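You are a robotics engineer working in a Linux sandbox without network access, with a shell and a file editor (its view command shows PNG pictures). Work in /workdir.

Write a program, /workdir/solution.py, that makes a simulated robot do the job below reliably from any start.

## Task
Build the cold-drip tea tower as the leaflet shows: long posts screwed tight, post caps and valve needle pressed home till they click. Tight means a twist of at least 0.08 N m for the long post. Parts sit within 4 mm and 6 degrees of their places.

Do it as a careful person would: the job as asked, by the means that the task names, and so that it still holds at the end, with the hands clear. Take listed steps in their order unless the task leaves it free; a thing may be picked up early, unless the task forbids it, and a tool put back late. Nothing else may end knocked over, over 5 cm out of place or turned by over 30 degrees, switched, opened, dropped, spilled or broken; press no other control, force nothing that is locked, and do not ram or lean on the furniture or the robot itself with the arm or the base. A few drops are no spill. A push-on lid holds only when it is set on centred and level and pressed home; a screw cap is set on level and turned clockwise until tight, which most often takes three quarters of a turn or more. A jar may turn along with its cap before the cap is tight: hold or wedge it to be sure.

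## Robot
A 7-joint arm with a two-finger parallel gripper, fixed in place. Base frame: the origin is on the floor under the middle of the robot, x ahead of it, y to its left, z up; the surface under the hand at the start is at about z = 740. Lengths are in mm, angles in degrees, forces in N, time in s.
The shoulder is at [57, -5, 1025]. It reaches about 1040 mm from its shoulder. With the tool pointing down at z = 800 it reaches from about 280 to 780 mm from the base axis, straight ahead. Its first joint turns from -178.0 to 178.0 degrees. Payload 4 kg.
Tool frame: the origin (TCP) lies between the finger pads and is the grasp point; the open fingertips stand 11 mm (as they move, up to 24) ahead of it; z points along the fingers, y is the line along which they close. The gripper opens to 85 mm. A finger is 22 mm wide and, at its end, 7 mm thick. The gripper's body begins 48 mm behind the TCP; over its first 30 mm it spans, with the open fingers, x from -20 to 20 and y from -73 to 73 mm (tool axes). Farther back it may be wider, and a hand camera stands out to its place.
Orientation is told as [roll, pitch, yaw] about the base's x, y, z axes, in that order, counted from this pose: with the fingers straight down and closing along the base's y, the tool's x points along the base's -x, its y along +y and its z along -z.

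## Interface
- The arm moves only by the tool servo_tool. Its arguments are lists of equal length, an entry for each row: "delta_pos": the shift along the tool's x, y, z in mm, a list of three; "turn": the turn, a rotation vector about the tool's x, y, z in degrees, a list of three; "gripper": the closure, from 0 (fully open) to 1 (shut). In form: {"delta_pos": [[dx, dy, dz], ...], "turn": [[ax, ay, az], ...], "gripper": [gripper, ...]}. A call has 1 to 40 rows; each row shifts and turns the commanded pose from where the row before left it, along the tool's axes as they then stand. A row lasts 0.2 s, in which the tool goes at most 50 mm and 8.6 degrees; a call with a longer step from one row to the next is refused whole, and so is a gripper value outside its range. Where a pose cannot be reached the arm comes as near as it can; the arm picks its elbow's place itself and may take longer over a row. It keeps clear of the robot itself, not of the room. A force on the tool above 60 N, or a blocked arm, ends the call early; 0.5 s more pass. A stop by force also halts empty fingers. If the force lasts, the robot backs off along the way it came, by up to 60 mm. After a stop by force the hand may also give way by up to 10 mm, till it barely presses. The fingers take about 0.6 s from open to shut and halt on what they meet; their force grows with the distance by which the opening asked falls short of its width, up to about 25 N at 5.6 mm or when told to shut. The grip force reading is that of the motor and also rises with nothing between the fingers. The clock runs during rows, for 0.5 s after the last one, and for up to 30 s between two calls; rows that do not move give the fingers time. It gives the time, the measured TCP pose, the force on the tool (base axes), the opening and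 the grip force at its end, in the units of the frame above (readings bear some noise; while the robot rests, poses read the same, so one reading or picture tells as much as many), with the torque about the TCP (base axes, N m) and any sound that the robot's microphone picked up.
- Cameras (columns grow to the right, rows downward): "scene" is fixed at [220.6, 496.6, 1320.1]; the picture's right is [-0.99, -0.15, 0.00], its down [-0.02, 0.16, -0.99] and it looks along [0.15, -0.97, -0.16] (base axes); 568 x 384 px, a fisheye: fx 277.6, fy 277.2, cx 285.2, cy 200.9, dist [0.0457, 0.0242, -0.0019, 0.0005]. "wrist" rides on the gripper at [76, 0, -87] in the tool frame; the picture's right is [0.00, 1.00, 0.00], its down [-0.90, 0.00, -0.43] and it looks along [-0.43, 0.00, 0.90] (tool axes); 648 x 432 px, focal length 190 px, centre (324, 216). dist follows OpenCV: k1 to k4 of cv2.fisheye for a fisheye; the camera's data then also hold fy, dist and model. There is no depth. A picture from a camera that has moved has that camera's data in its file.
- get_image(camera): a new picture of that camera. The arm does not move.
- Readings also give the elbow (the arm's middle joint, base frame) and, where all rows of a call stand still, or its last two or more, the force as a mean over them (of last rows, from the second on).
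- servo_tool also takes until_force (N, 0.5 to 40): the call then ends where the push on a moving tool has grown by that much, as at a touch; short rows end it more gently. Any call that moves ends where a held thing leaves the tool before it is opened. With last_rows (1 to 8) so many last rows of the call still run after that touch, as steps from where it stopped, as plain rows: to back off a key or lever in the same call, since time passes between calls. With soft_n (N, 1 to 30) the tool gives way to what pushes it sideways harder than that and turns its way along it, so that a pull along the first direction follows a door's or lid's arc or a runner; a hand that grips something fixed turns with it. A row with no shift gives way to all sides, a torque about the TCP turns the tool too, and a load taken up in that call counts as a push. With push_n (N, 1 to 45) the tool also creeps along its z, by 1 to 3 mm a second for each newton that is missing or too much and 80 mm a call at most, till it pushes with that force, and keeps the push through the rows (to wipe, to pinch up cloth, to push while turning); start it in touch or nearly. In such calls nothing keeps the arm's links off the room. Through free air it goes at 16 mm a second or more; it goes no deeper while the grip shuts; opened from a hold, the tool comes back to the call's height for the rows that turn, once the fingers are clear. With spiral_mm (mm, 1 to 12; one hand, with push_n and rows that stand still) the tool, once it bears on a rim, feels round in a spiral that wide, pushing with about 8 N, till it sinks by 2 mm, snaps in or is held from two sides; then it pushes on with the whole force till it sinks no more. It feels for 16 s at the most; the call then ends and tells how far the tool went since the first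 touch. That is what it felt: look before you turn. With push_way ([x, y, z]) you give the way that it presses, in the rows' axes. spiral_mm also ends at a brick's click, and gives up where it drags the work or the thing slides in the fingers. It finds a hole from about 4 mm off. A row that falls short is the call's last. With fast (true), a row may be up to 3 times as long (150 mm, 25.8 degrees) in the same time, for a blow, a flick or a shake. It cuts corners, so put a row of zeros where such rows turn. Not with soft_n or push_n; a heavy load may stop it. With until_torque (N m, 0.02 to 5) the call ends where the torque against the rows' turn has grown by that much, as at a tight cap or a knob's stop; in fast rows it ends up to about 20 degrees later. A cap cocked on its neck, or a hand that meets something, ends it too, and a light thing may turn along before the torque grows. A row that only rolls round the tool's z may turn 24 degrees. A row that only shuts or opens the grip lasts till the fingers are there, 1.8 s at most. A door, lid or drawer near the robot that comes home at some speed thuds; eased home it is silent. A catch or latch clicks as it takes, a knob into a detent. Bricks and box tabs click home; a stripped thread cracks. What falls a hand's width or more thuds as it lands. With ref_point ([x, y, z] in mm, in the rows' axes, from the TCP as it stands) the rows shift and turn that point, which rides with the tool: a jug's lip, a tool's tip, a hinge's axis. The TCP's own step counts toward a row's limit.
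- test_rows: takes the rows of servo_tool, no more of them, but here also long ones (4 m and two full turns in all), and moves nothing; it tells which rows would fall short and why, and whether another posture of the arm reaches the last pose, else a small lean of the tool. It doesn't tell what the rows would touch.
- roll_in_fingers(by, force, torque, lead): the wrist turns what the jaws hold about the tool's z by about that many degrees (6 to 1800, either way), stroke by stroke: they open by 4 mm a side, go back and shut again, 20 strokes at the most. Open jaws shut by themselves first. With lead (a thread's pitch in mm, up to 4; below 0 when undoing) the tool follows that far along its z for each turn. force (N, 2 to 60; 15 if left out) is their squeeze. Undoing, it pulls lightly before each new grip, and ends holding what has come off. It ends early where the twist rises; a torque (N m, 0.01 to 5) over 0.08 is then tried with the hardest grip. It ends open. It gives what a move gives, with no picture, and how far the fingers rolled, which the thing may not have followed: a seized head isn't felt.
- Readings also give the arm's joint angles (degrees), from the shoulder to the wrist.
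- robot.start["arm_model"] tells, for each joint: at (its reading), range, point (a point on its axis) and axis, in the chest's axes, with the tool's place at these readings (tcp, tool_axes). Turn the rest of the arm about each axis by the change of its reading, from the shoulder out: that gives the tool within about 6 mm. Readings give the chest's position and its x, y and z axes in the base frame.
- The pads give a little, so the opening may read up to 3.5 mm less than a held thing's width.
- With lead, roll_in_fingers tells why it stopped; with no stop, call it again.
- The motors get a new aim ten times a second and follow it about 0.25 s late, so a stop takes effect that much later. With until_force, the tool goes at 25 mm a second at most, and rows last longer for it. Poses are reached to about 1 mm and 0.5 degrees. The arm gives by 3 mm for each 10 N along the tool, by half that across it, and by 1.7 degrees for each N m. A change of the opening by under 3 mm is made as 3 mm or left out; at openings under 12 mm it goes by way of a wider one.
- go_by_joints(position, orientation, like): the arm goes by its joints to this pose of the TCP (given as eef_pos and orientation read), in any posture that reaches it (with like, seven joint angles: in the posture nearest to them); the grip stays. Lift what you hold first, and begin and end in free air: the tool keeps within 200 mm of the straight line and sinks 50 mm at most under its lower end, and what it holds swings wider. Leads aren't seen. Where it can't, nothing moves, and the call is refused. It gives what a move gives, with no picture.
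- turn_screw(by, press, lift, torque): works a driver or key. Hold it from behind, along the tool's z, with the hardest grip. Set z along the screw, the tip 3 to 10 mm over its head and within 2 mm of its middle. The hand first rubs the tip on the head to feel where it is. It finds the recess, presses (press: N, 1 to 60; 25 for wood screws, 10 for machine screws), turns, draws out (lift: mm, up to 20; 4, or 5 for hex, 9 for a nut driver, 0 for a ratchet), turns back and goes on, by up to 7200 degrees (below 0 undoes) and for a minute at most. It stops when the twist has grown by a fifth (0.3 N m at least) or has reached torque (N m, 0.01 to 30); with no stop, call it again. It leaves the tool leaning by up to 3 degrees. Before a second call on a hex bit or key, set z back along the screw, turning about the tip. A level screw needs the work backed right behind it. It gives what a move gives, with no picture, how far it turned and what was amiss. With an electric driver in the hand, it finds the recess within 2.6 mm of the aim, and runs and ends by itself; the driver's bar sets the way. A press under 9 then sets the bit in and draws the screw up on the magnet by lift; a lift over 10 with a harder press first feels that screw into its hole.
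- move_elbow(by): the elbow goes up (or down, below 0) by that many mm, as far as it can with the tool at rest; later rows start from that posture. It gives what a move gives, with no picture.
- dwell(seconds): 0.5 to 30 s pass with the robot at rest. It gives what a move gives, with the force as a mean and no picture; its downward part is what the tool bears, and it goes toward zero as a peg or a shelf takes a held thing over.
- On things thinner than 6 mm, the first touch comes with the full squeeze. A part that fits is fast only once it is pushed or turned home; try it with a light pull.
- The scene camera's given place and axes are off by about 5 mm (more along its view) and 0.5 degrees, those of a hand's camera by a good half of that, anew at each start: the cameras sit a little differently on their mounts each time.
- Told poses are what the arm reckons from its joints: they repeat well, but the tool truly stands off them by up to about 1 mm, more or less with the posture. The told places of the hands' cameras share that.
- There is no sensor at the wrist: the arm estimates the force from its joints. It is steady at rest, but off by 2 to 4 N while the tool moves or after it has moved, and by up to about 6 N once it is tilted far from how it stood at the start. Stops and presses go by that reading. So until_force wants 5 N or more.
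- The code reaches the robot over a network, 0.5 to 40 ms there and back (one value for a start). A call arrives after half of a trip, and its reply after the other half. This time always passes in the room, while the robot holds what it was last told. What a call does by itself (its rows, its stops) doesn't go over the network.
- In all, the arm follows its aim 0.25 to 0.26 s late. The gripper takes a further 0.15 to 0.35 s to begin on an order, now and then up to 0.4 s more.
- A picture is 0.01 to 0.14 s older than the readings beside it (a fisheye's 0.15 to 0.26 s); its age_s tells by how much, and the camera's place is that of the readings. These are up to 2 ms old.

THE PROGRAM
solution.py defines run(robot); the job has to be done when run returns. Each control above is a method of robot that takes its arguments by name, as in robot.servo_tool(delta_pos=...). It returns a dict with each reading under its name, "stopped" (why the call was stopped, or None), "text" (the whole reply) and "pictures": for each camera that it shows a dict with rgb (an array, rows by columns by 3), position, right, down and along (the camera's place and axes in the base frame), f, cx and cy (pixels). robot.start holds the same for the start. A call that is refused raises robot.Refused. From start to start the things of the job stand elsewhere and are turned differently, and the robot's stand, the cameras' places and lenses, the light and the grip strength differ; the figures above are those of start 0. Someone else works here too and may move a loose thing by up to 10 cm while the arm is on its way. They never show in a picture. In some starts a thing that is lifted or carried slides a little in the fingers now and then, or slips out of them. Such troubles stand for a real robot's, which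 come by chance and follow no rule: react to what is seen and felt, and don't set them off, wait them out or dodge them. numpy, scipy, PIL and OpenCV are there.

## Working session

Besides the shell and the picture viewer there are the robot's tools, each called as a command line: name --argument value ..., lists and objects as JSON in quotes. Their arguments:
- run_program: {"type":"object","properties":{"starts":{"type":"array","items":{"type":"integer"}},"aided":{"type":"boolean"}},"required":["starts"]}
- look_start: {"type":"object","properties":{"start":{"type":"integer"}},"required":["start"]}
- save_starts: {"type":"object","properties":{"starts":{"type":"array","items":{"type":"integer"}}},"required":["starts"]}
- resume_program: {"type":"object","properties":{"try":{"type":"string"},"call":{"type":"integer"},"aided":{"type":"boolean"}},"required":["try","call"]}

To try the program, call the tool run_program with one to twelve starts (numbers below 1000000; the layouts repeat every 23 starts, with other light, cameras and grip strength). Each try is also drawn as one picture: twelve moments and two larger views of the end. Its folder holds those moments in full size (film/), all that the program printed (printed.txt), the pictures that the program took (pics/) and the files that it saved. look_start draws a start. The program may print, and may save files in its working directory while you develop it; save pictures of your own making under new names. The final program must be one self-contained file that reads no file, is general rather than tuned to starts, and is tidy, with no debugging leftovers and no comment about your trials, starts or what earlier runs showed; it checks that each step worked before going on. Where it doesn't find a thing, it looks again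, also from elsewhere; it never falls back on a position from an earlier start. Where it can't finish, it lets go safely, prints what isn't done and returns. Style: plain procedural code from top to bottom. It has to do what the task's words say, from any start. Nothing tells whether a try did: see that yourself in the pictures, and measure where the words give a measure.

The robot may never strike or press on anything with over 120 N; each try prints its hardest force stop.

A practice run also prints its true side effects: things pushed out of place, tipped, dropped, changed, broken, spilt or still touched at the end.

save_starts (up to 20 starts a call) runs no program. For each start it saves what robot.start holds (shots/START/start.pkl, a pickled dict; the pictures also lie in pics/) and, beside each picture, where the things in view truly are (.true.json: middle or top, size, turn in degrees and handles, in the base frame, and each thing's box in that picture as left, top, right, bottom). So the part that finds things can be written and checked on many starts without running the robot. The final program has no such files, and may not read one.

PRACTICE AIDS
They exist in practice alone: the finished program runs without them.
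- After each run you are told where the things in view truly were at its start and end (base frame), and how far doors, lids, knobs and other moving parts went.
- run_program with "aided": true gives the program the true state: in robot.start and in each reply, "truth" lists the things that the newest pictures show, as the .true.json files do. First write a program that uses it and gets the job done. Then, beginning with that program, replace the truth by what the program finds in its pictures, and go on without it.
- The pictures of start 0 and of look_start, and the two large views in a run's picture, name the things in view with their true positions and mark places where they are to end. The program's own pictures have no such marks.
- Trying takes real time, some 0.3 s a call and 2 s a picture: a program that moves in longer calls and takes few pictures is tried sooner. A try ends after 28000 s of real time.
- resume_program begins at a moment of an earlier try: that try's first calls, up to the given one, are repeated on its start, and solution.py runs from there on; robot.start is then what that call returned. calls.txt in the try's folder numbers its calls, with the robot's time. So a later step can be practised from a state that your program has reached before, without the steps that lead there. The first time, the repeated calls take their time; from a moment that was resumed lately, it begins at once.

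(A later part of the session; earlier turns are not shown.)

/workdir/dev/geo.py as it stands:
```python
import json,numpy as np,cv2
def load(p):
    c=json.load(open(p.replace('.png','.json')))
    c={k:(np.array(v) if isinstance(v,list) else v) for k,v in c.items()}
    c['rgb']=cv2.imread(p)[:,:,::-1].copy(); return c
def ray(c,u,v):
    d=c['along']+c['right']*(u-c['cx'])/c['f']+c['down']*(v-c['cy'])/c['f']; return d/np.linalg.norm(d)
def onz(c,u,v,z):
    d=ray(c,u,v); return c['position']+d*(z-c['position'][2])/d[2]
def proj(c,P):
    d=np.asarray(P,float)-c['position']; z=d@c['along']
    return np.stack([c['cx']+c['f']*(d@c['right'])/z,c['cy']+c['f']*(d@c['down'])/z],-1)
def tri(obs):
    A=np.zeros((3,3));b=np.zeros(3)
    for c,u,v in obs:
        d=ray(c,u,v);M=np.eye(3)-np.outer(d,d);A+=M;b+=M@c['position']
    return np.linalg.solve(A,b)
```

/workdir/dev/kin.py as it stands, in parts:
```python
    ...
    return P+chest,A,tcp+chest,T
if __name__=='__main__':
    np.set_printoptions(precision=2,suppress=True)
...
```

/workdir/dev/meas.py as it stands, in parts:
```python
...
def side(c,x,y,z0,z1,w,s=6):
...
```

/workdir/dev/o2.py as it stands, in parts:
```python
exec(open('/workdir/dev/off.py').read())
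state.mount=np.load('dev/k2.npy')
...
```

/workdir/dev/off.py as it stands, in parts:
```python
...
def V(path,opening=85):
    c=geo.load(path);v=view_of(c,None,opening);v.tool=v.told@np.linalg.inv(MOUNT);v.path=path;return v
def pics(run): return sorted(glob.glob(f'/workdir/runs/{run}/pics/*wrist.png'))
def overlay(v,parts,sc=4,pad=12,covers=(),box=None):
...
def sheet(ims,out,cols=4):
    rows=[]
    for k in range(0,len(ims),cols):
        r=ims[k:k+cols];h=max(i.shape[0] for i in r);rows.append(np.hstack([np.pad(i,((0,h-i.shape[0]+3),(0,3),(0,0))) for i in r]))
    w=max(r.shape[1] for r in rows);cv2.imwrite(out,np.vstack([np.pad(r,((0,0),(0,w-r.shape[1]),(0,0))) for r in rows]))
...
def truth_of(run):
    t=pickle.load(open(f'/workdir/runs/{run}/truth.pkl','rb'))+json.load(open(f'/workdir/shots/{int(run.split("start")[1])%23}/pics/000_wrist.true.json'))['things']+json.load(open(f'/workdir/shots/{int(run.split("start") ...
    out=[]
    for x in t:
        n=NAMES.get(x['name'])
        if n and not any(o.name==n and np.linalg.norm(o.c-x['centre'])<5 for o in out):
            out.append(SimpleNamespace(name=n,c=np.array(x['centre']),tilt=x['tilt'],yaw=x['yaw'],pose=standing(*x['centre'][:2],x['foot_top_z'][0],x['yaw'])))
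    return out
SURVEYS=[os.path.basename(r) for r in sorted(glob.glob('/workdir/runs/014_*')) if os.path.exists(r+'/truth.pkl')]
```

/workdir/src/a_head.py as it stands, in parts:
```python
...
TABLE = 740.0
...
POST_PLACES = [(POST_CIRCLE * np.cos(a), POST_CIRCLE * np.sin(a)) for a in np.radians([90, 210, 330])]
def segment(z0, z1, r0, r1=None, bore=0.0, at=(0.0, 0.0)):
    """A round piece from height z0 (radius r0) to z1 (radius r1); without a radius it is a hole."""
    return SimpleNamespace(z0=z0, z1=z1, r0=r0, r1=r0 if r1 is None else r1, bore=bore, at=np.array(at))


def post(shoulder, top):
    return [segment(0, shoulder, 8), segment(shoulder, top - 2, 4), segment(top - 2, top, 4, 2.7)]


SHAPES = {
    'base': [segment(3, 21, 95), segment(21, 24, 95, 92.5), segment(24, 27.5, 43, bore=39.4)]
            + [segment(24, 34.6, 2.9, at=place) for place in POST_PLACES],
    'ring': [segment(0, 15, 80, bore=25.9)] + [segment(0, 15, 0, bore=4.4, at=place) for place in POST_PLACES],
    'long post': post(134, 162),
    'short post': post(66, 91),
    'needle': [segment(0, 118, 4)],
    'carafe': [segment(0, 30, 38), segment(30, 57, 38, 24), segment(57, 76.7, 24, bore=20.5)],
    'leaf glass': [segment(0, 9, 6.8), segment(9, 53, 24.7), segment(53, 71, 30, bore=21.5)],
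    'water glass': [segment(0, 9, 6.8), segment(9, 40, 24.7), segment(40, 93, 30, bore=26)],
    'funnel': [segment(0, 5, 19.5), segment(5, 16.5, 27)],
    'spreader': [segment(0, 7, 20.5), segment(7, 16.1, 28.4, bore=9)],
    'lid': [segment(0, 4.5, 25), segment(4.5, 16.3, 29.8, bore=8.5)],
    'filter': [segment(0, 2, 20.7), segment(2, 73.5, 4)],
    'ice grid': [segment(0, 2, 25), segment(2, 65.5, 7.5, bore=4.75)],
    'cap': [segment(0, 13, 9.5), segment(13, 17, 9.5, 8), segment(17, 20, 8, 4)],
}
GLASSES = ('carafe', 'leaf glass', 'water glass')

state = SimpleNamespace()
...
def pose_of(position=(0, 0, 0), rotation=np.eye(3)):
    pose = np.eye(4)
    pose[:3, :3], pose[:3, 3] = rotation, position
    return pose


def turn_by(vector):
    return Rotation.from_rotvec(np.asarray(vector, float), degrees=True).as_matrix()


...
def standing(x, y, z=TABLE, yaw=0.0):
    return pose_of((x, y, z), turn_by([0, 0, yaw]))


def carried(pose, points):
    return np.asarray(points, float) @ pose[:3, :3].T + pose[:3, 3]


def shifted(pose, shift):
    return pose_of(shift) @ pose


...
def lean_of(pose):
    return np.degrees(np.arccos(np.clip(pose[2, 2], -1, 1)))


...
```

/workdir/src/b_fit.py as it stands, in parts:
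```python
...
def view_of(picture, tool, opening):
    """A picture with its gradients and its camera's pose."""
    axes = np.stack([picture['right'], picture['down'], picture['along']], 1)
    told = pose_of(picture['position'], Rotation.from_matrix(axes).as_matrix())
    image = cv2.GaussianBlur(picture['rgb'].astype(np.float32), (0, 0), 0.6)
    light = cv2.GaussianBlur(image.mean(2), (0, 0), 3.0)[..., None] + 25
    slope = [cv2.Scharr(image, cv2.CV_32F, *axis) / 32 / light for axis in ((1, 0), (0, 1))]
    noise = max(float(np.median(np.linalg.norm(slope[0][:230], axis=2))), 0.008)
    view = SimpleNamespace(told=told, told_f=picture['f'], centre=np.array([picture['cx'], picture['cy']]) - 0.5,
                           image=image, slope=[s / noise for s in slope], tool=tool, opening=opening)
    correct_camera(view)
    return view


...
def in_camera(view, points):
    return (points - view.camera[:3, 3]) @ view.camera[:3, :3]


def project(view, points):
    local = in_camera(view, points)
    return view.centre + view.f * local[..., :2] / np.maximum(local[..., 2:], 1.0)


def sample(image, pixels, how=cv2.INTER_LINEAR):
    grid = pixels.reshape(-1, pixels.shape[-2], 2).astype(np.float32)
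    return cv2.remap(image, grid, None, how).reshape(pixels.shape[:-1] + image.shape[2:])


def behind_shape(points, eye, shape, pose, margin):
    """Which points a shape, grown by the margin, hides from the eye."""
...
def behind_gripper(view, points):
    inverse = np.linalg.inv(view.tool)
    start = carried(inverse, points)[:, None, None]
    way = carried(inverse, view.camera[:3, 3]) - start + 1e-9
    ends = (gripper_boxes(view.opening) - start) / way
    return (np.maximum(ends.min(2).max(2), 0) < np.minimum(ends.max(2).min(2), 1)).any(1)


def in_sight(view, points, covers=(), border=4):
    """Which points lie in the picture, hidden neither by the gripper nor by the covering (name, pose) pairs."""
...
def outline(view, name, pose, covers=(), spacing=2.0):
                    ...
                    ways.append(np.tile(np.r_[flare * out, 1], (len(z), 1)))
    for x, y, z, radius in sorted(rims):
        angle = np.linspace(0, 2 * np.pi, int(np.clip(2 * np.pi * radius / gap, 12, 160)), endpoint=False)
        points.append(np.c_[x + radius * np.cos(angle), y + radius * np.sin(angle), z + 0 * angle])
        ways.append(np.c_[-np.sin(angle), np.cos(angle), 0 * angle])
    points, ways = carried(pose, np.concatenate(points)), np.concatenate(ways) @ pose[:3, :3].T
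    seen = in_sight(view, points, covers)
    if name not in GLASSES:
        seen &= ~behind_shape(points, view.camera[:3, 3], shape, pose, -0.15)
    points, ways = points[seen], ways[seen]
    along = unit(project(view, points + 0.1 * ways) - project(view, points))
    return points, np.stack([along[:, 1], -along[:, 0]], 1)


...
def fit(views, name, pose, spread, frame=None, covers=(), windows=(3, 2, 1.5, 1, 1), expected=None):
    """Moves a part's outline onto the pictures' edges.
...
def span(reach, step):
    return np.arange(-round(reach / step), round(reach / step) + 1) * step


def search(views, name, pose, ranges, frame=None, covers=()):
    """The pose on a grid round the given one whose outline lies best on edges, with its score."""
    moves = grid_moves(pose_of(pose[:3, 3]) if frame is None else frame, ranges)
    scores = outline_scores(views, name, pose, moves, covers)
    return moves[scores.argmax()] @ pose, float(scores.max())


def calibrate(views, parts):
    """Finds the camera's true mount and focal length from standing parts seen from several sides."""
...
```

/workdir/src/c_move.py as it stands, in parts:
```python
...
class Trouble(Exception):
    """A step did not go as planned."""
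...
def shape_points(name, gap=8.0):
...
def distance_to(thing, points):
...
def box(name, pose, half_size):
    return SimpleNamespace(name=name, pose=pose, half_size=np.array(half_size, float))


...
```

View /workdir/v/a.png

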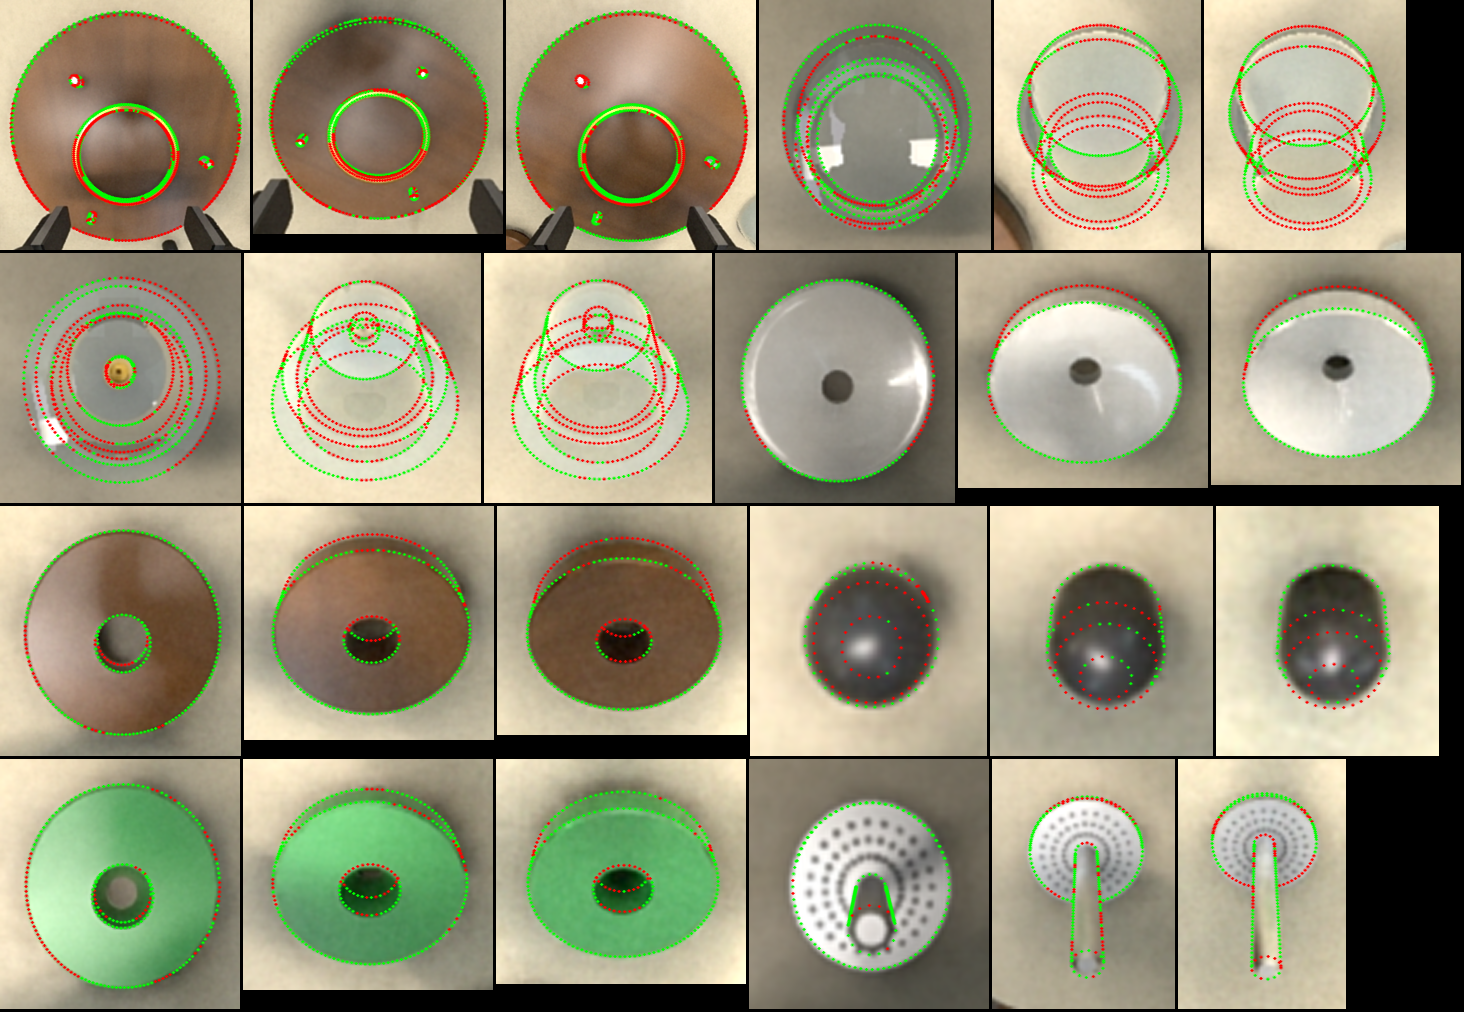

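```bash
cd /workdir && python - <<'E'
s=open('src/a_head.py').read()
a=s.index("SHAPES = {");b=s.index("GLASSES =")
s=s[:a]+'''SHAPES = {
    'base': [segment(3, 23.3, 94.3), segment(24, 29, 43, bore=39.9)]
            + [segment(24, 34.7, 2.7, at=place) for place in POST_PLACES],
    'ring': [segment(0, 15, 80, bore=25.9)] + [segment(0, 15, 0, bore=4.4, at=place) for place in POST_PLACES],
    'long post': post(134, 162),
    'short post': post(66, 91),
    'needle': [segment(0, 118, 4)],
    'carafe': [segment(0, 31, 38), segment(31, 56, 38, 24), segment(56, 78, 24, bore=20.4)],
    'leaf glass': [segment(0, 9.5, 6.8), segment(9.5, 54, 24.8), segment(54, 72, 29.7, bore=21.5)],
    'water glass': [segment(0, 9.5, 6.8), segment(9.5, 40, 24.8), segment(40, 94, 29.7, bore=26)],
    'funnel': [segment(0, 7, 19.5), segment(7, 16.5, 26.9)],
    'spreader': [segment(0, 7, 20.5), segment(7, 16.5, 28.4, bore=8.9)],
    'lid': [segment(0, 6, 25), segment(6, 16.5, 29.9, bore=8.4)],
    'filter': [segment(0, 3, 20.6), segment(3, 73.5, 3.9)],
    'ice grid': [segment(0, 3, 25), segment(3, 66, 7.5, bore=4.75)],
    'cap': [segment(0, 12, 9.4), segment(12, 15.5, 9.4, 8.6), segment(15.5, 18.5, 8.6, 6.4), segment(18.5, 20.5, 6.4, 3)],
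}
'''+s[b:]
open('src/a_head.py','w').write(s)
s=open('src/b_fit.py').read()
s=s.replace("""        seen &= ~behind_shape(points, view.camera[:3, 3], shape, pose, -0.15)
""","""        seen &= ~behind_shape(points, view.camera[:3, 3], shape, pose, -0.15)
    if name == 'cap':  # its dome has no edge but its silhouette
        seen &= ~behind_shape(2 * points - view.camera[:3, 3], view.camera[:3, 3], shape[:1] + shape[1:], pose, -0.4, points)
""") if 0 else s
s=s.replace("""        seen &= ~behind_shape(points, view.camera[:3, 3], shape, pose, -0.15)
""","""        seen &= ~behind_shape(points, view.camera[:3, 3], shape, pose, -0.15)
    if name == 'cap':  # a dome has no edge but its silhouette
        seen &= ~behind_shape(2 * points - view.camera[:3, 3], view.camera[:3, 3], shape, pose, -0.4)
""")
open('src/b_fit.py','w').write(s)
E
cat > src/d_find.py <<'E'
# ---------------------------------------------------------------- finding things

KIT = {'base': 1, 'ring': 2, 'long post': 3, 'short post': 3, 'needle': 1, 'carafe': 1, 'leaf glass': 1,
       'water glass': 1, 'funnel': 1, 'spreader': 1, 'lid': 1, 'filter': 1, 'ice grid': 1, 'cap': 3}
MATERIAL = {'base': 'wood', 'ring': 'wood', 'lid': 'wood', 'long post': 'brass', 'short post': 'brass',
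            'needle': 'copper', 'carafe': 'glass', 'leaf glass': 'glass', 'water glass': 'glass',
            'funnel': 'grey', 'filter': 'grey', 'ice grid': 'grey', 'spreader': 'green', 'cap': 'black'}
RACKED = ('long post', 'short post', 'needle')
RACK_FLOOR, RACK_TOP = TABLE + 6, TABLE + 30
CELL = 3.0


def hues(image):
    """Red and blue against green, and brightness, all as logarithms."""
    logs = np.log(cv2.GaussianBlur(image, (0, 0), 0.7) + 4)
    return np.stack([logs[..., 0] - logs[..., 1], logs[..., 2] - logs[..., 1], logs.mean(-1)], -1)


def plane(xs, ys, z):
    return np.stack([*np.meshgrid(xs, ys, indexing='ij'), np.full((len(xs), len(ys)), z)], -1)


def table_hue(view):
    points = plane(np.arange(350, 850, 8), np.arange(-450, 450, 8), TABLE).reshape(-1, 3)
    found = sample(hues(view.image), project(view, points[in_sight(view, points)])[None])[0]
    alike = np.linalg.norm((found[::20, None] - found[None]) * [1, 1, 0.1], axis=2) < 0.03
    return np.median(found[alike[alike.sum(1).argmax()]], 0)


def material_in(view, material):
    """For each pixel, how much it looks like the material, from 0 to 1."""
    if material not in view.masks:
        red, blue, light = np.moveaxis(hues(view.image) - state.table_hue, 2, 0)

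        def over(value, width=0.03):
            return np.clip(0.5 + value / width, 0, 1)

        view.masks.update(
            table=over(0.04 - np.hypot(red, 0.8 * blue), 0.015) * over(light + 0.8, 0.2),
            wood=over(red - 0.06) * over(blue + 1.1 * red + 0.06) * over(-0.1 - light, 0.2),
            pale=over(red - 0.05) * over(-blue - 0.1) * over(blue + 0.6) * over(light + 0.7, 0.2) * over(-blue - red),
            brass=over(-blue - 0.55, 0.2) * over(red - 0.03) * over(-0.42 * blue - red + 0.05, 0.1),
            copper=over(red - 0.36, 0.1) * over(red + 0.5 * blue, 0.1),
            glass=over(-red - 0.035, 0.02) * over(red + 0.22) * over(blue + 0.01) * over(0.145 - blue) * over(light + 0.85, 0.2),
            grey=over(blue - 0.06) * over(0.01 - red) * over(light + 1.1, 0.2),
            green=over(-red - 0.22, 0.1) * over(0.05 - blue),
            black=over(-0.6 - light, 0.3) * over(0.1 - red) * over(blue + 0.08))
    return view.masks[material]


def shown(view, points, image):
    """The image's values at the points and where these are in the open."""
    if view.open is None:
        rays = (plane(np.arange(0, view.image.shape[0], 4), np.arange(0, view.image.shape[1], 4), 0)[..., 1::-1] + 1.5 - view.centre) / view.f
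        far = carried(view.camera, 400 * np.dstack([rays, np.ones(rays.shape[:2])]))
        free = ~behind_gripper(view, far.reshape(-1, 3)).reshape(rays.shape[:2])
        free = cv2.erode(free.astype(np.float32), np.ones((3, 3)), borderValue=1)
        view.open = cv2.resize(free, view.image.shape[1::-1], interpolation=cv2.INTER_NEAREST)
    pixels = project(view, points)
    weight = sample(view.open, pixels) * (in_camera(view, points)[..., 2] > 20)
    return sample(image, pixels) * weight, weight


def material_at(views, material, points):
    """The share of the views that show the material at each point; near views count more."""
    total = weights = 0.0
    for view in views:
        value, weight = shown(view, points, material_in(view, material))
        nearness = 1 / (1 + (np.linalg.norm(points[..., :2] - view.camera[:2, 3], axis=-1) / 330) ** 4)
        total, weights = total + value * nearness, weights + weight * nearness
    return total / (weights + 0.05)


def bare_table(views, points):
    """Where at least one view sees nothing but table."""
    return np.max([shown(view, points, material_in(view, 'table'))[0] for view in views], 0) > 0.5


def table_edges(views):
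    """The part of the table that the views show: nearest x, farthest x, rightmost y."""
    xs, ys = np.arange(100, 1250, 6.0), np.arange(-1000, 600, 6.0)
    bare = cv2.morphologyEx(bare_table(views, plane(xs, ys, TABLE)).astype(np.uint8), cv2.MORPH_OPEN, np.ones((5, 5)))
    rows, columns = xs[bare.sum(1) > 15], ys[bare.sum(0) > 15]
    if not len(rows) or not len(columns):
        raise Trouble('the table is not in sight')
    return rows[0], rows[-1], columns[0]


def disc(radius):
    offsets = span(radius + CELL, CELL)
    return np.clip((radius - np.hypot(*np.meshgrid(offsets, offsets))) / CELL + 0.5, 0, 1).astype(np.float32)


def mean_over(image, kernel):
    return cv2.filter2D(image.astype(np.float32), -1, kernel / kernel.sum(), borderType=cv2.BORDER_CONSTANT)


def peaks(scores, xs, ys, apart, count, least):
    found, scores = [], scores.copy()
    while len(found) < count and scores.max() > least:
        row, column = np.unravel_index(scores.argmax(), scores.shape)
        found.append((xs[row], ys[column]))
        scores[np.hypot(xs[:, None] - xs[row], ys - ys[column]) < apart] = 0
    return found


def height_of(name):
    return max(piece.z1 for piece in SHAPES[name])


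def radius_of(name):
    return max(piece.r0 for piece in SHAPES[name])


def middle_of(name, pose):
    return carried(pose, [0, 0, height_of(name) / 2])


def sections(name):
    """A few heights at which a standing part shows well, with its radius there."""
    heights = {'base': [15], 'ring': [9], 'filter': [2], 'ice grid': [2], 'cap': [9], 'long post': [50, 90, 125],
               'short post': [35, 60], 'needle': [45, 75, 105]}.get(name, [22, 45, 65] if name in GLASSES else [12])
    return [(z, next(piece.r0 for piece in SHAPES[name] if piece.z0 <= z <= piece.z1)) for z in heights]


def lying(name, x, y, yaw):
    """A part on its side with its middle over x, y and its top toward the yaw."""
    lean = {'leaf glass': 83.7}.get(name, 90.0)
    pose = standing(0, 0, 0, yaw) @ pose_of(rotation=turn_by([0, lean, 0]))
    lowest = carried(pose, shape_points(name, 2.0))[:, 2].min()
    return shifted(pose, [*(np.array([x, y]) - middle_of(name, pose)[:2]), TABLE - lowest])


def nearest_views(views, point, count):
    useful = [view for view in views if in_sight(view, point[None], border=12)[0]]
    return sorted(useful, key=lambda view: np.linalg.norm(view.camera[:3, 3] - point))[:count]


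def body_points(name):
    """Points that show the part's material from any side."""
    points = []
    for z, radius in sections(name):
        angle = np.linspace(0, 2 * np.pi, 12, endpoint=False)
        points.append(np.c_[0.68 * radius * np.cos(angle), 0.68 * radius * np.sin(angle), z + 0 * angle])
    return np.concatenate(points)


def colour_match(views, name, pose):
    return float(material_at(views, MATERIAL[name], carried(pose, body_points(name))[None]).mean())


def settle(views, name, pose, reach, covers=()):
    """Fits a part that rests about at the pose. Gives the pose and how like the part it looks, from 0 to 1."""
    frame = pose_of(middle_of(name, pose))
    pose, _ = search(views, name, pose, {0: span(reach, 1.5), 1: span(reach, 1.5)}, frame, covers)
    on_side = lean_of(pose) > 45
    pose, share = fit(views, name, pose, np.array([3, 3, 0, 0, 0, 3 if on_side else 0]), frame, covers, (2, 1.5, 1))
    if name in ('base', 'ring'):
        pose, _ = search(views, name, pose, {5: span(60, 1)}, covers=covers)
        pose, share = fit(views, name, pose, np.array([2, 2, 0, 0, 0, 2]), covers=covers, windows=(1.5, 1))
    return pose, share * min(1.0, colour_match(views, name, pose) / 0.6)


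def candidates(views, name, xs, ys, free, layers):
    """Poses in which the part may stand or lie, with how like the part each looks."""
    def layer(z):
        if (MATERIAL[name], z) not in layers:
            layers[MATERIAL[name], z] = material_at(views, MATERIAL[name], plane(xs, ys, z))
        return layers[MATERIAL[name], z]

    foot = RACK_FLOOR if name in RACKED else TABLE
    scores = np.mean([1.6 * mean_over(layer(foot + z), disc(radius)) - mean_over(layer(foot + z), disc(1.25 * radius + 6))
                      for z, radius in sections(name)], 0)
    count = {'brass': 8, 'grey': 5, 'glass': 5, 'black': 8}.get(MATERIAL[name], KIT[name] + 2)
    found = []
    for x, y in peaks(scores * free, xs, ys, max(0.9 * radius_of(name), 15), count, 0.2):
        pose = standing(x, y, foot)
        found.append(settle(nearest_views(views, middle_of(name, pose), 4), name, pose, 9))
    if name in ('leaf glass', 'water glass'):
        for x, y in peaks(mean_over(layer(TABLE + 28), disc(30)) * free, xs, ys, 50, 4, 0.45):
            near = nearest_views(views, np.array([x, y, TABLE + 28]), 4)
            tries = [search(near, name, lying(name, x, y, yaw), {0: span(15, 3), 1: span(15, 3)}) for yaw in range(0, 360, 12)]
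            pose = max(tries, key=lambda pair: pair[1])[0]
            pose, _ = search(near, name, pose, {0: span(3, 1.5), 1: span(3, 1.5), 5: span(8, 2)}, pose_of(middle_of(name, pose)))
            found.append(settle(near, name, pose, 0))
    return [SimpleNamespace(name=name, pose=pose, likeness=likeness) for pose, likeness in found]


def overlap(one, other):
    return min(distance_to(a, carried(b.pose, np.r_[body_points(b.name), [[0, 0, height_of(b.name) / 2]]])).min()
               for a, b in ((one, other), (other, one))) < 1


def find_parts(views, wanted, area, known=()):
    """The best-looking set of parts in the area (x from, x to, y from, y to); wanted gives the count for each name."""
    xs, ys = np.arange(*area[:2], CELL), np.arange(*area[2:], CELL)
    points = plane(xs, ys, TABLE + 30)
    free = np.min([distance_to(thing, points) for thing in state.fixtures if thing.name in ('wall', 'leaflet')], 0) > 8
    layers, chosen = {}, []
    options = [option for name in wanted for option in candidates(views, name, xs, ys, free, layers)]
    state.options = options
    for option in sorted(options, key=lambda option: -option.likeness):
        if (option.likeness > 0.2 and sum(part.name == option.name for part in chosen) < wanted[option.name]
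                and not any(overlap(option, part) for part in [*chosen, *known])):
            chosen.append(option)
    return chosen


def find_leaflets(views, near, far, right):
    """The leaflets' stands, as slabs that lean back from where the bare table ends."""
    xs, ys = np.arange(near + 300, far, CELL), np.arange(right, 900, CELL)
    points = plane(xs, ys, TABLE + 4)
    taken = ~bare_table(views, points) & (material_at(views, 'wood', points) < 0.5)
    taken = cv2.morphologyEx(taken.astype(np.uint8), cv2.MORPH_OPEN, np.ones((33, 33)), borderValue=0)
    slabs = []
    for first in range(0, len(ys), 15):
        rows = np.flatnonzero(taken[:, first:first + 15].any(1))
        if len(rows):
            pose = pose_of([xs[rows[0]], ys[first] + 21, TABLE], turn_by([0, 30, 0])) @ pose_of([60, 0, 155])
            slabs.append(box('leaflet', pose, [60, 23, 160]))
    return slabs


def find_other_things(views, area):
    """Whatever else covers the table, as boxes: the pale wooden rack and holder are low, the rest may be higher."""
    xs, ys = np.arange(*area[:2], CELL), np.arange(*area[2:], CELL)
    points = plane(xs, ys, TABLE + 10)
    pale = material_at(views, 'pale', points) > 0.4
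    taken = ~bare_table(views, points) & (np.max([shown(view, points, view.image[..., 0])[1] for view in views], 0) > 0.5)
    for thing in state.things + state.fixtures[1:]:
        if thing.name not in RACKED:
            taken &= np.min([distance_to(thing, points + [0, 0, z]) for z in (0, 45)], 0) > np.where(pale, 0, 14)
    count, labels = cv2.connectedComponents(cv2.morphologyEx(taken.astype(np.uint8), cv2.MORPH_OPEN, disc(13).round().astype(np.uint8)))
    boxes = []
    for label in range(1, count):
        middle, size, yaw = cv2.minAreaRect(points[labels == label][:, :2].astype(np.float32))
        if max(size) > 80:
            height = 30 if pale[labels == label].mean() > 0.5 else 80
            boxes.append(box('other', standing(*middle, TABLE + height / 2, yaw), [size[0] / 2, size[1] / 2, height / 2]))
    return boxes
E
sed -i 's/image=image, slope=\[s \/ noise for s in slope\], tool=tool, opening=opening)/image=image, slope=[s \/ noise for s in slope], tool=tool, opening=opening, masks={}, open=None)/' src/b_fit.py
cat > dev/s3.py <<'E'
exec(open('/workdir/dev/off.py').read())
import time
def boxpts(b): return carried(b.pose,np.array([[1,1,0],[1,-1,0],[-1,-1,0],[-1,1,0]])*b.half_size)
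def detect(run,verbose=False):
    t0=time.time();state.mount=np.zeros(7)
    vs=[V(p) for p in pics(run)][:14];state.table_hue=table_hue(vs[0]);state.things=[];state.held=None
    near,far,right=table_edges(vs)
    state.fixtures=[box('table',pose_of([600,0,TABLE-50]),[2000,2000,50]),box('wall',pose_of([600,right-505,1000]),[2000,500,1000]),box('wall',pose_of([far+505,0,1000]),[500,2000,1000])]
    state.fixtures+=find_leaflets(vs,near,far,right)
    area=(near,far,right,700)
    big=find_parts(vs,{'base':1,'ring':2},area)
    poses,med=calibrate(vs,[(b.name,b.pose) for b in big])
    state.things=find_parts(vs,KIT,area)
    state.fixtures+=find_other_things(vs,area)
    T=truth_of(run);msg=[]
    for t in T:
        d=[(np.linalg.norm(middle_of(p.name,p.pose)[:2]-t.c[:2]),p) for p in state.things if p.name==t.name]
        d,p=min(d,key=lambda a:a[0]) if d else (999,None)
        if d>2.5: msg.append(f'MISS {t.name} {t.c} {d:.0f}')
    for n,c in KIT.items():
        k=sum(p.name==n for p in state.things)
        if k<c: msg.append(f'only {k} {n}')
    print(run,'%.0fs'%(time.time()-t0),(near,far,right),state.mount,'%.2f'%med,msg)
    print('    ',' '.join(f"{n[:7]} {min([p.likeness for p in state.things if p.name==n]+[9]):.2f}/{max([o.likeness for o in state.options if o.name==n and not any(p.name==n and np.linalg.norm(p.pose[:3,3]-o.pose[:3,3])<6 for p in state.things)]+[0]):.2f}" for n in KIT))
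    xs=np.arange(1150,180,-3.);ys=np.arange(800,-750,-3.);G=plane(xs,ys,TABLE+5);st=[]
    for v in vs:
        c=sample(v.image,project(v,G));c[shown(v,G,v.image[...,0])[1]<.5]=np.nan;st.append(c)
    im=np.ascontiguousarray(np.clip(np.nan_to_num(np.nanmedian(np.array(st),0))[...,::-1]*1.3,0,255).astype(np.uint8))
    px=lambda P:np.round(np.c_[(800-P[:,1])/3,(1150-P[:,0])/3]).astype(np.int32)
    for b in state.fixtures:
        if b.name=='other': cv2.polylines(im,[px(boxpts(b))],True,(255,0,0) if b.half_size[2]<20 else (0,0,255))
        if b.name=='leaflet': cv2.polylines(im,[px(carried(b.pose,np.array([[-1,1,-1],[-1,-1,-1]])*b.half_size))],True,(255,0,255),2)
    for p in state.things:
        for q in px(carried(p.pose,shape_points(p.name,12))): cv2.circle(im,tuple(map(int,q)),0,(0,255,255))
        cv2.putText(im,p.name[:5],tuple(map(int,px(p.pose[None,:3,3])[0]+8)),0,.33,(255,255,255))
    return im,vs
if __name__=='__main__':
    import warnings;warnings.simplefilter('ignore')
    runs=[r for r in SURVEYS if len(sys.argv)<2 or r.split('start')[1] in sys.argv[1:]]
    sheet([detect(r)[0] for r in runs],'v/a.png',3)
E
python dev/s3.py
```

```text
014_start23 12s (np.float64(274.0), np.float64(982.0), np.float64(-640.0)) [ 1.09 -2.22  3.84 -0.03 -0.2  -0.24 -0.46] 0.26 []
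     base 0.82/0.19 ring 0.92/0.23 long po 0.79/0.25 short p 0.65/0.45 needle 0.78/0.32 carafe 0.52/0.21 leaf gl 0.45/0.32 water g 0.45/0.30 funnel 0.87/0.42 spreade 0.77/0.18 lid 0.86/0.28 filter 0.71/0.51 ice gri 0.82/0.48 cap 0.94/0.43
014_start24 11s (np.float64(322.0), np.float64(1018.0), np.float64(-580.0)) [ 1.37  0.31  0.38 -0.17 -0.01 -0.05  0.32] 0.36 []
     base 0.82/0.14 ring 0.83/0.19 long po 0.58/0.18 short p 0.63/0.31 needle 0.59/0.14 carafe 0.53/0.21 leaf gl 0.47/0.27 water g 0.38/0.25 funnel 0.79/0.38 spreade 0.81/0.20 lid 0.74/0.23 filter 0.69/0.44 ice gri 0.69/0.39 cap 0.71/0.30
014_start26 12s (np.float64(322.0), np.float64(1018.0), np.float64(-688.0)) [ 0.36 -2.12  3.03 -0.12  0.42 -0.04 -0.32] 0.25 []
     base 0.84/0.21 ring 0.90/0.29 long po 0.80/0.28 short p 0.68/0.46 needle 0.68/0.26 carafe 0.65/0.29 leaf gl 0.57/0.31 water g 0.50/0.35 funnel 0.78/0.34 spreade 0.82/0.22 lid 0.76/0.25 filter 0.77/0.46 ice gri 0.71/0.40 cap 0.96/0.41
014_start27 11s (np.float64(268.0), np.float64(982.0), np.float64(-592.0)) [-3.3  -1.97  3.44  0.27 -0.28  0.26  0.09] 0.27 ['MISS leaf glass [ 529. -297.  767.] 648']
     base 0.86/0.17 ring 0.92/0.20 long po 0.78/0.24 short p 0.71/0.40 needle 0.78/0.24 carafe 0.64/0.25 leaf gl 0.35/0.35 water g 0.50/0.36 funnel 0.81/0.49 spreade 0.78/0.18 lid 0.83/0.23 filter 0.73/0.50 ice gri 0.76/0.43 cap 0.94/0.45Traceback (most recent call last):
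  File "/workdir/dev/s3.py", line 40, in <module>
    sheet([detect(r)[0] for r in runs],'v/a.png',3)
           ~~~~~~^^^
  File "/workdir/dev/s3.py", line 13, in detect
    state.things=find_parts(vs,KIT,area)
                 ~~~~~~~~~~^^^^^^^^^^^^^
  File "/workdir/src/d_find.py", line 200, in find_parts
    options = [option for name in wanted for option in candidates(views, name, xs, ys, free, layers)]
                                                       ~~~~~~~~~~^^^^^^^^^^^^^^^^^^^^^^^^^^^^^^^^^^^
  File "/workdir/src/d_find.py", line 178, in candidates
    found.append(settle(nearest_views(views, middle_of(name, pose), 4), name, pose, 9))
                 ~~~~~~^^^^^^^^^^^^^^^^^^^^^^^^^^^^^^^^^^^^^^^^^^^^^^^^^^^^^^^^^^^^^^^
  File "/workdir/src/d_find.py", line 161, in settle
    return pose, share * min(1.0, colour_match(views, name, pose) / 0.6)
                                  ~~~~~~~~~~~~^^^^^^^^^^^^^^^^^^^
  File "/workdir/src/d_find.py", line 149, in colour_match
    return float(material_at(views, MATERIAL[name], carried(pose, body_points(name))[None]).mean())
                 ^^^^^^^^^^^^^^^^^^^^^^^^^^^^^^^^^^^^^^^^^^^^^^^^^^^^^^^^^^^^^^^^^^^^^^^^^^^^^^^
AttributeError: 'float' object has no attribute 'mean'
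```

```bash
cd /workdir && python - <<'E'
s=open('src/d_find.py').read()
s=s.replace("    total = weights = 0.0\n","    total = weights = np.zeros(points.shape[:-1])\n")
open('src/d_find.py','w').write(s)
s=open('dev/s3.py').read()
s=s.replace("(near,far,right),state.mount","np.array([near,far,right]),state.mount")
open('dev/s3.py','w').write(s)
E
python dev/s3.py | tail -16
```

```text
014_start27 10s [ 268.  982. -592.] [-3.3  -1.97  3.44  0.27 -0.28  0.26  0.09] 0.27 ['MISS leaf glass [ 529. -297.  767.] 648']
     base 0.86/0.17 ring 0.92/0.20 long po 0.78/0.24 short p 0.71/0.40 needle 0.78/0.24 carafe 0.64/0.25 leaf gl 0.35/0.35 water g 0.50/0.36 funnel 0.81/0.49 spreade 0.78/0.18 lid 0.83/0.23 filter 0.73/0.50 ice gri 0.76/0.43 cap 0.94/0.45
014_start28 10s [ 376. 1018. -634.] [-2.46  0.05  0.11  0.2   0.13 -0.06 -0.71] 0.33 []
     base 0.82/0.15 ring 0.85/0.19 long po 0.64/0.32 short p 0.63/0.39 needle 0.61/0.17 carafe 0.45/0.27 leaf gl 0.47/0.25 water g 0.43/0.36 funnel 0.79/0.41 spreade 0.75/0.16 lid 0.79/0.25 filter 0.72/0.41 ice gri 0.60/0.40 cap 0.65/0.52
014_start31 10s [ 226.  934. -532.] [ 2.12  0.48 -0.9   0.03  0.18 -0.4   0.12] 0.29 []
     base 0.86/0.23 ring 0.90/0.22 long po 0.75/0.41 short p 0.69/0.49 needle 0.69/0.25 carafe 0.61/0.25 leaf gl 0.46/0.30 water g 0.40/0.35 funnel 0.82/0.39 spreade 0.83/0.22 lid 0.86/0.26 filter 0.81/0.41 ice gri 0.74/0.41 cap 0.87/0.66
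014_start32 11s [ 226.  928. -526.] [ 3.73  3.3  -2.44 -0.01  0.1  -0.11 -0.16] 0.19 ['MISS leaf glass [ 524. -352.  766.] 755']
     base 0.84/0.21 ring 0.92/0.25 long po 0.85/0.22 short p 0.74/0.53 needle 0.76/0.38 carafe 0.67/0.28 leaf gl 0.29/0.36 water g 0.55/0.37 funnel 0.83/0.47 spreade 0.84/0.20 lid 0.85/0.24 filter 0.79/0.55 ice gri 0.84/0.46 cap 0.98/0.55
014_start33 11s [ 370. 1018. -586.] [ 0.42 -1.85  5.83 -0.31  0.02  0.23 -0.23] 0.33 []
     base 0.87/0.17 ring 0.82/0.20 long po 0.32/0.27 short p 0.67/0.32 needle 0.55/0.19 carafe 0.42/0.19 leaf gl 0.44/0.24 water g 0.35/0.24 funnel 0.84/0.32 spreade 0.72/0.17 lid 0.73/0.22 filter 0.73/0.40 ice gri 0.63/0.37 cap 0.63/0.29
014_start34 12s [ 226.  928. -532.] [ 0.48 -0.21 -3.61 -0.07  0.25 -0.15 -0.08] 0.24 []
     base 0.87/0.20 ring 0.90/0.25 long po 0.70/0.41 short p 0.73/0.43 needle 0.76/0.36 carafe 0.56/0.25 leaf gl 0.53/0.31 water g 0.38/0.33 funnel 0.85/0.46 spreade 0.85/0.22 lid 0.85/0.27 filter 0.76/0.48 ice gri 0.78/0.41 cap 0.99/0.55
014_start39 11s [ 322. 1018. -628.] [ 0.89  3.34 -0.23 -0.23  0.32  0.   -0.66] 0.36 ['MISS leaf glass [ 724. -231.  767.] 18']
     base 0.77/0.18 ring 0.84/0.19 long po 0.49/0.26 short p 0.58/0.31 needle 0.50/0.17 carafe 0.50/0.23 leaf gl 0.26/0.30 water g 0.39/0.21 funnel 0.82/0.34 spreade 0.72/0.15 lid 0.72/0.20 filter 0.73/0.37 ice gri 0.58/0.40 cap 0.59/0.36
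014_start41 11s [ 322. 1018. -682.] [ 2.52 -1.61 -3.05 -0.   -0.39  0.14 -0.2 ] 0.23 []
     base 0.80/0.16 ring 0.90/0.19 long po 0.75/0.30 short p 0.66/0.47 needle 0.75/0.39 carafe 0.59/0.26 leaf gl 0.35/0.30 water g 0.48/0.33 funnel 0.88/0.39 spreade 0.78/0.16 lid 0.88/0.26 filter 0.79/0.43 ice gri 0.77/0.40 cap 0.90/0.50
```

View /workdir/v/a.png

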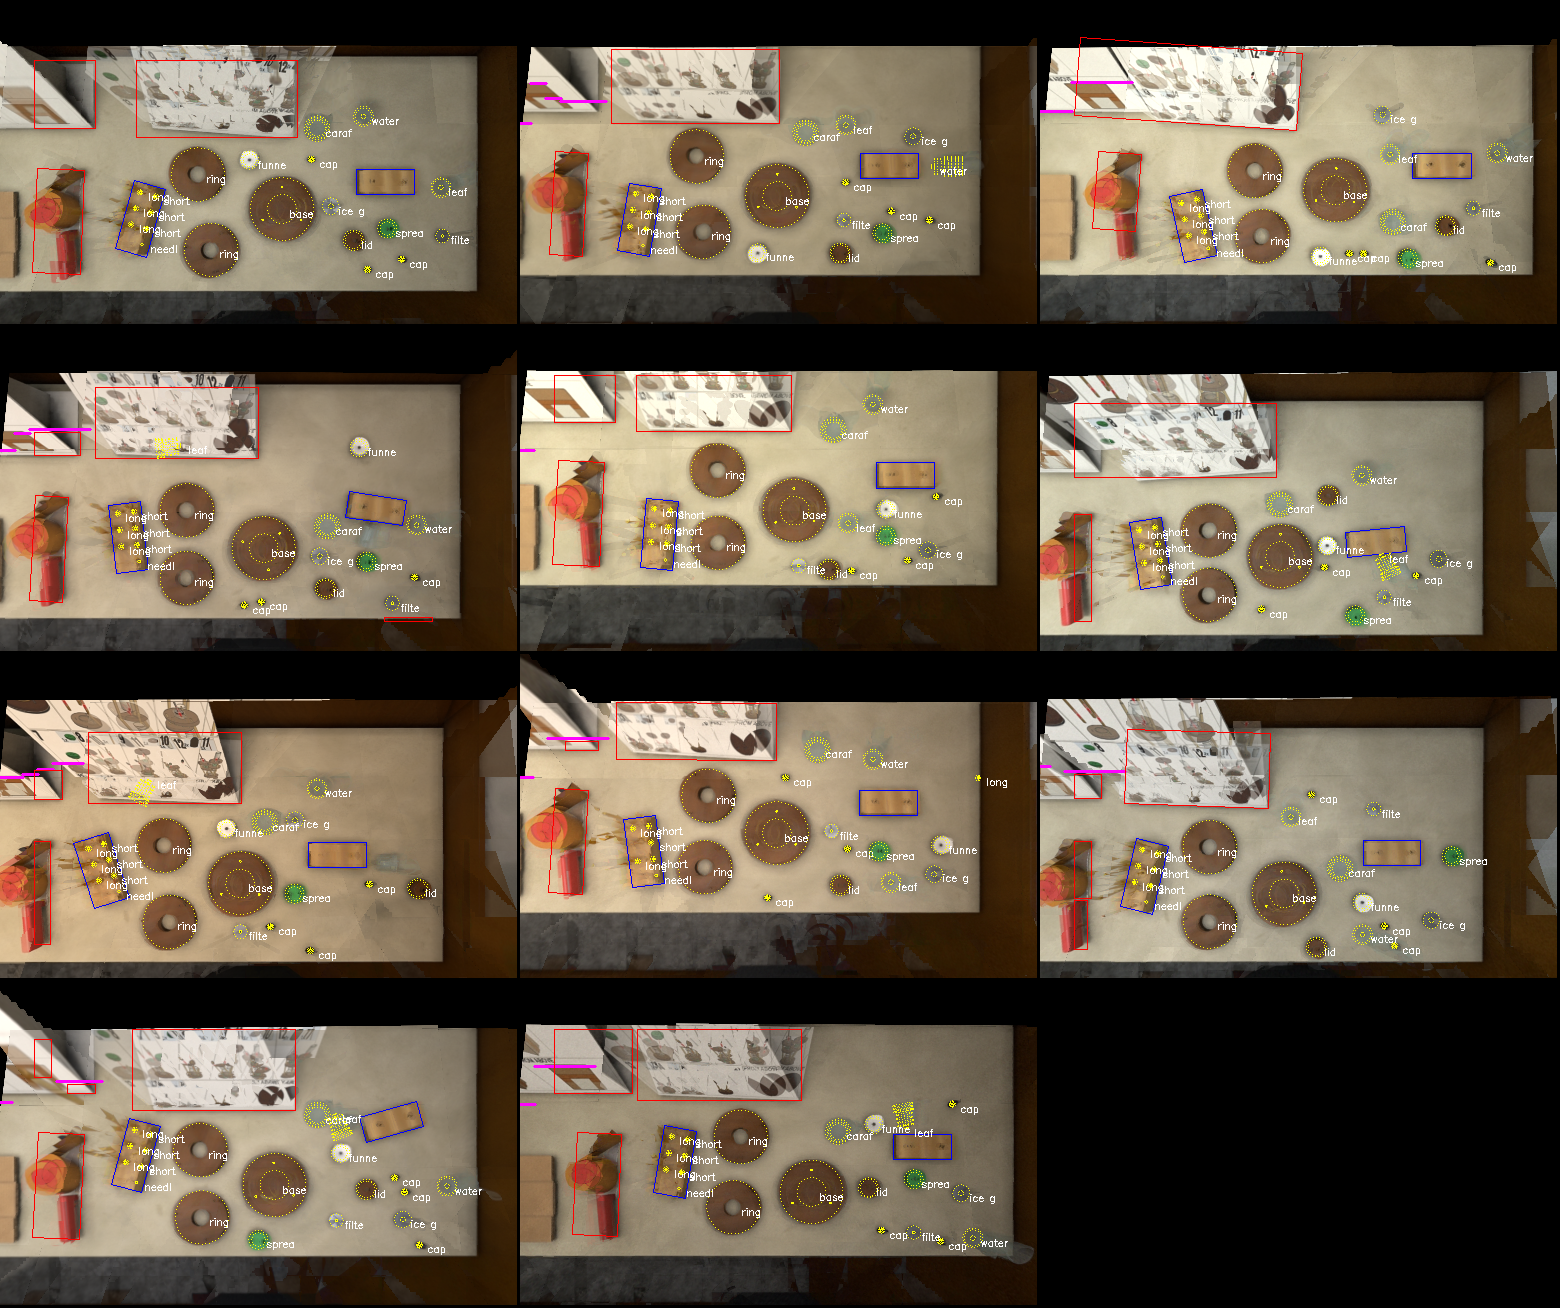

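```bash
cd /workdir && cat > dev/s4.py <<'E'
exec(open('/workdir/dev/s3.py').read().split("if __name__")[0])
import warnings;warnings.simplefilter('ignore')
ims=[]
for s in (24,27,31,32,39,41):
    run=f'014_start{s}';im,vs=detect(run)
    t=[t for t in truth_of(run) if t.tilt>5][0]
    near=nearest_views(vs,t.c,4)
    tr=[(search(near,t.name,lying(t.name,*t.c[:2],yaw),{0:span(3,1.5),1:span(3,1.5)}),yaw) for yaw in range(0,360,4)]
    (p,sc),yaw=max(tr,key=lambda a:a[0][1]);p,l=settle(near,t.name,p,0)
    print('   TRUE',t.name,t.yaw,yaw,sc,l,colour_match(near,t.name,p))
    for v in near[:3]:
        c=project(v,t.c).astype(int);b=[max(c[0]-45,0),max(c[1]-45,0),c[0]+45,c[1]+45]
        ims.append(overlay(v,[],250,box=b))
    ims.append(overlay(v,[(t.name,p)],250,box=b))
    m=material_in(v,'glass')[b[1]:b[3],b[0]:b[2]];ims.append(cv2.resize((np.dstack([m]*3)*255).astype(np.uint8),ims[-1].shape[1::-1]))
sheet(ims,'v/a.png',5)
E
python dev/s4.py | grep TRUE
```

```text
   TRUE water glass 2.0 272 0.47007536308211645 0.4003068522549942 0.9429736186110329
   TRUE leaf glass -114.0 160 0.4514461601710103 0.4475097789334332 0.8655879082362662
   TRUE leaf glass -53.0 204 0.42765289357856173 0.4550317724632044 0.9616544266557963
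   TRUE leaf glass -178.0 272 0.49106982862532006 0.5183614086525569 0.7119953011641452
   TRUE leaf glass 2.0 96 0.451999614585244 0.3757698481873205 0.7571317158412818
   TRUE leaf glass -83.0 8 0.31376970294862705 0.3417392437840826 0.8753136922864735
```

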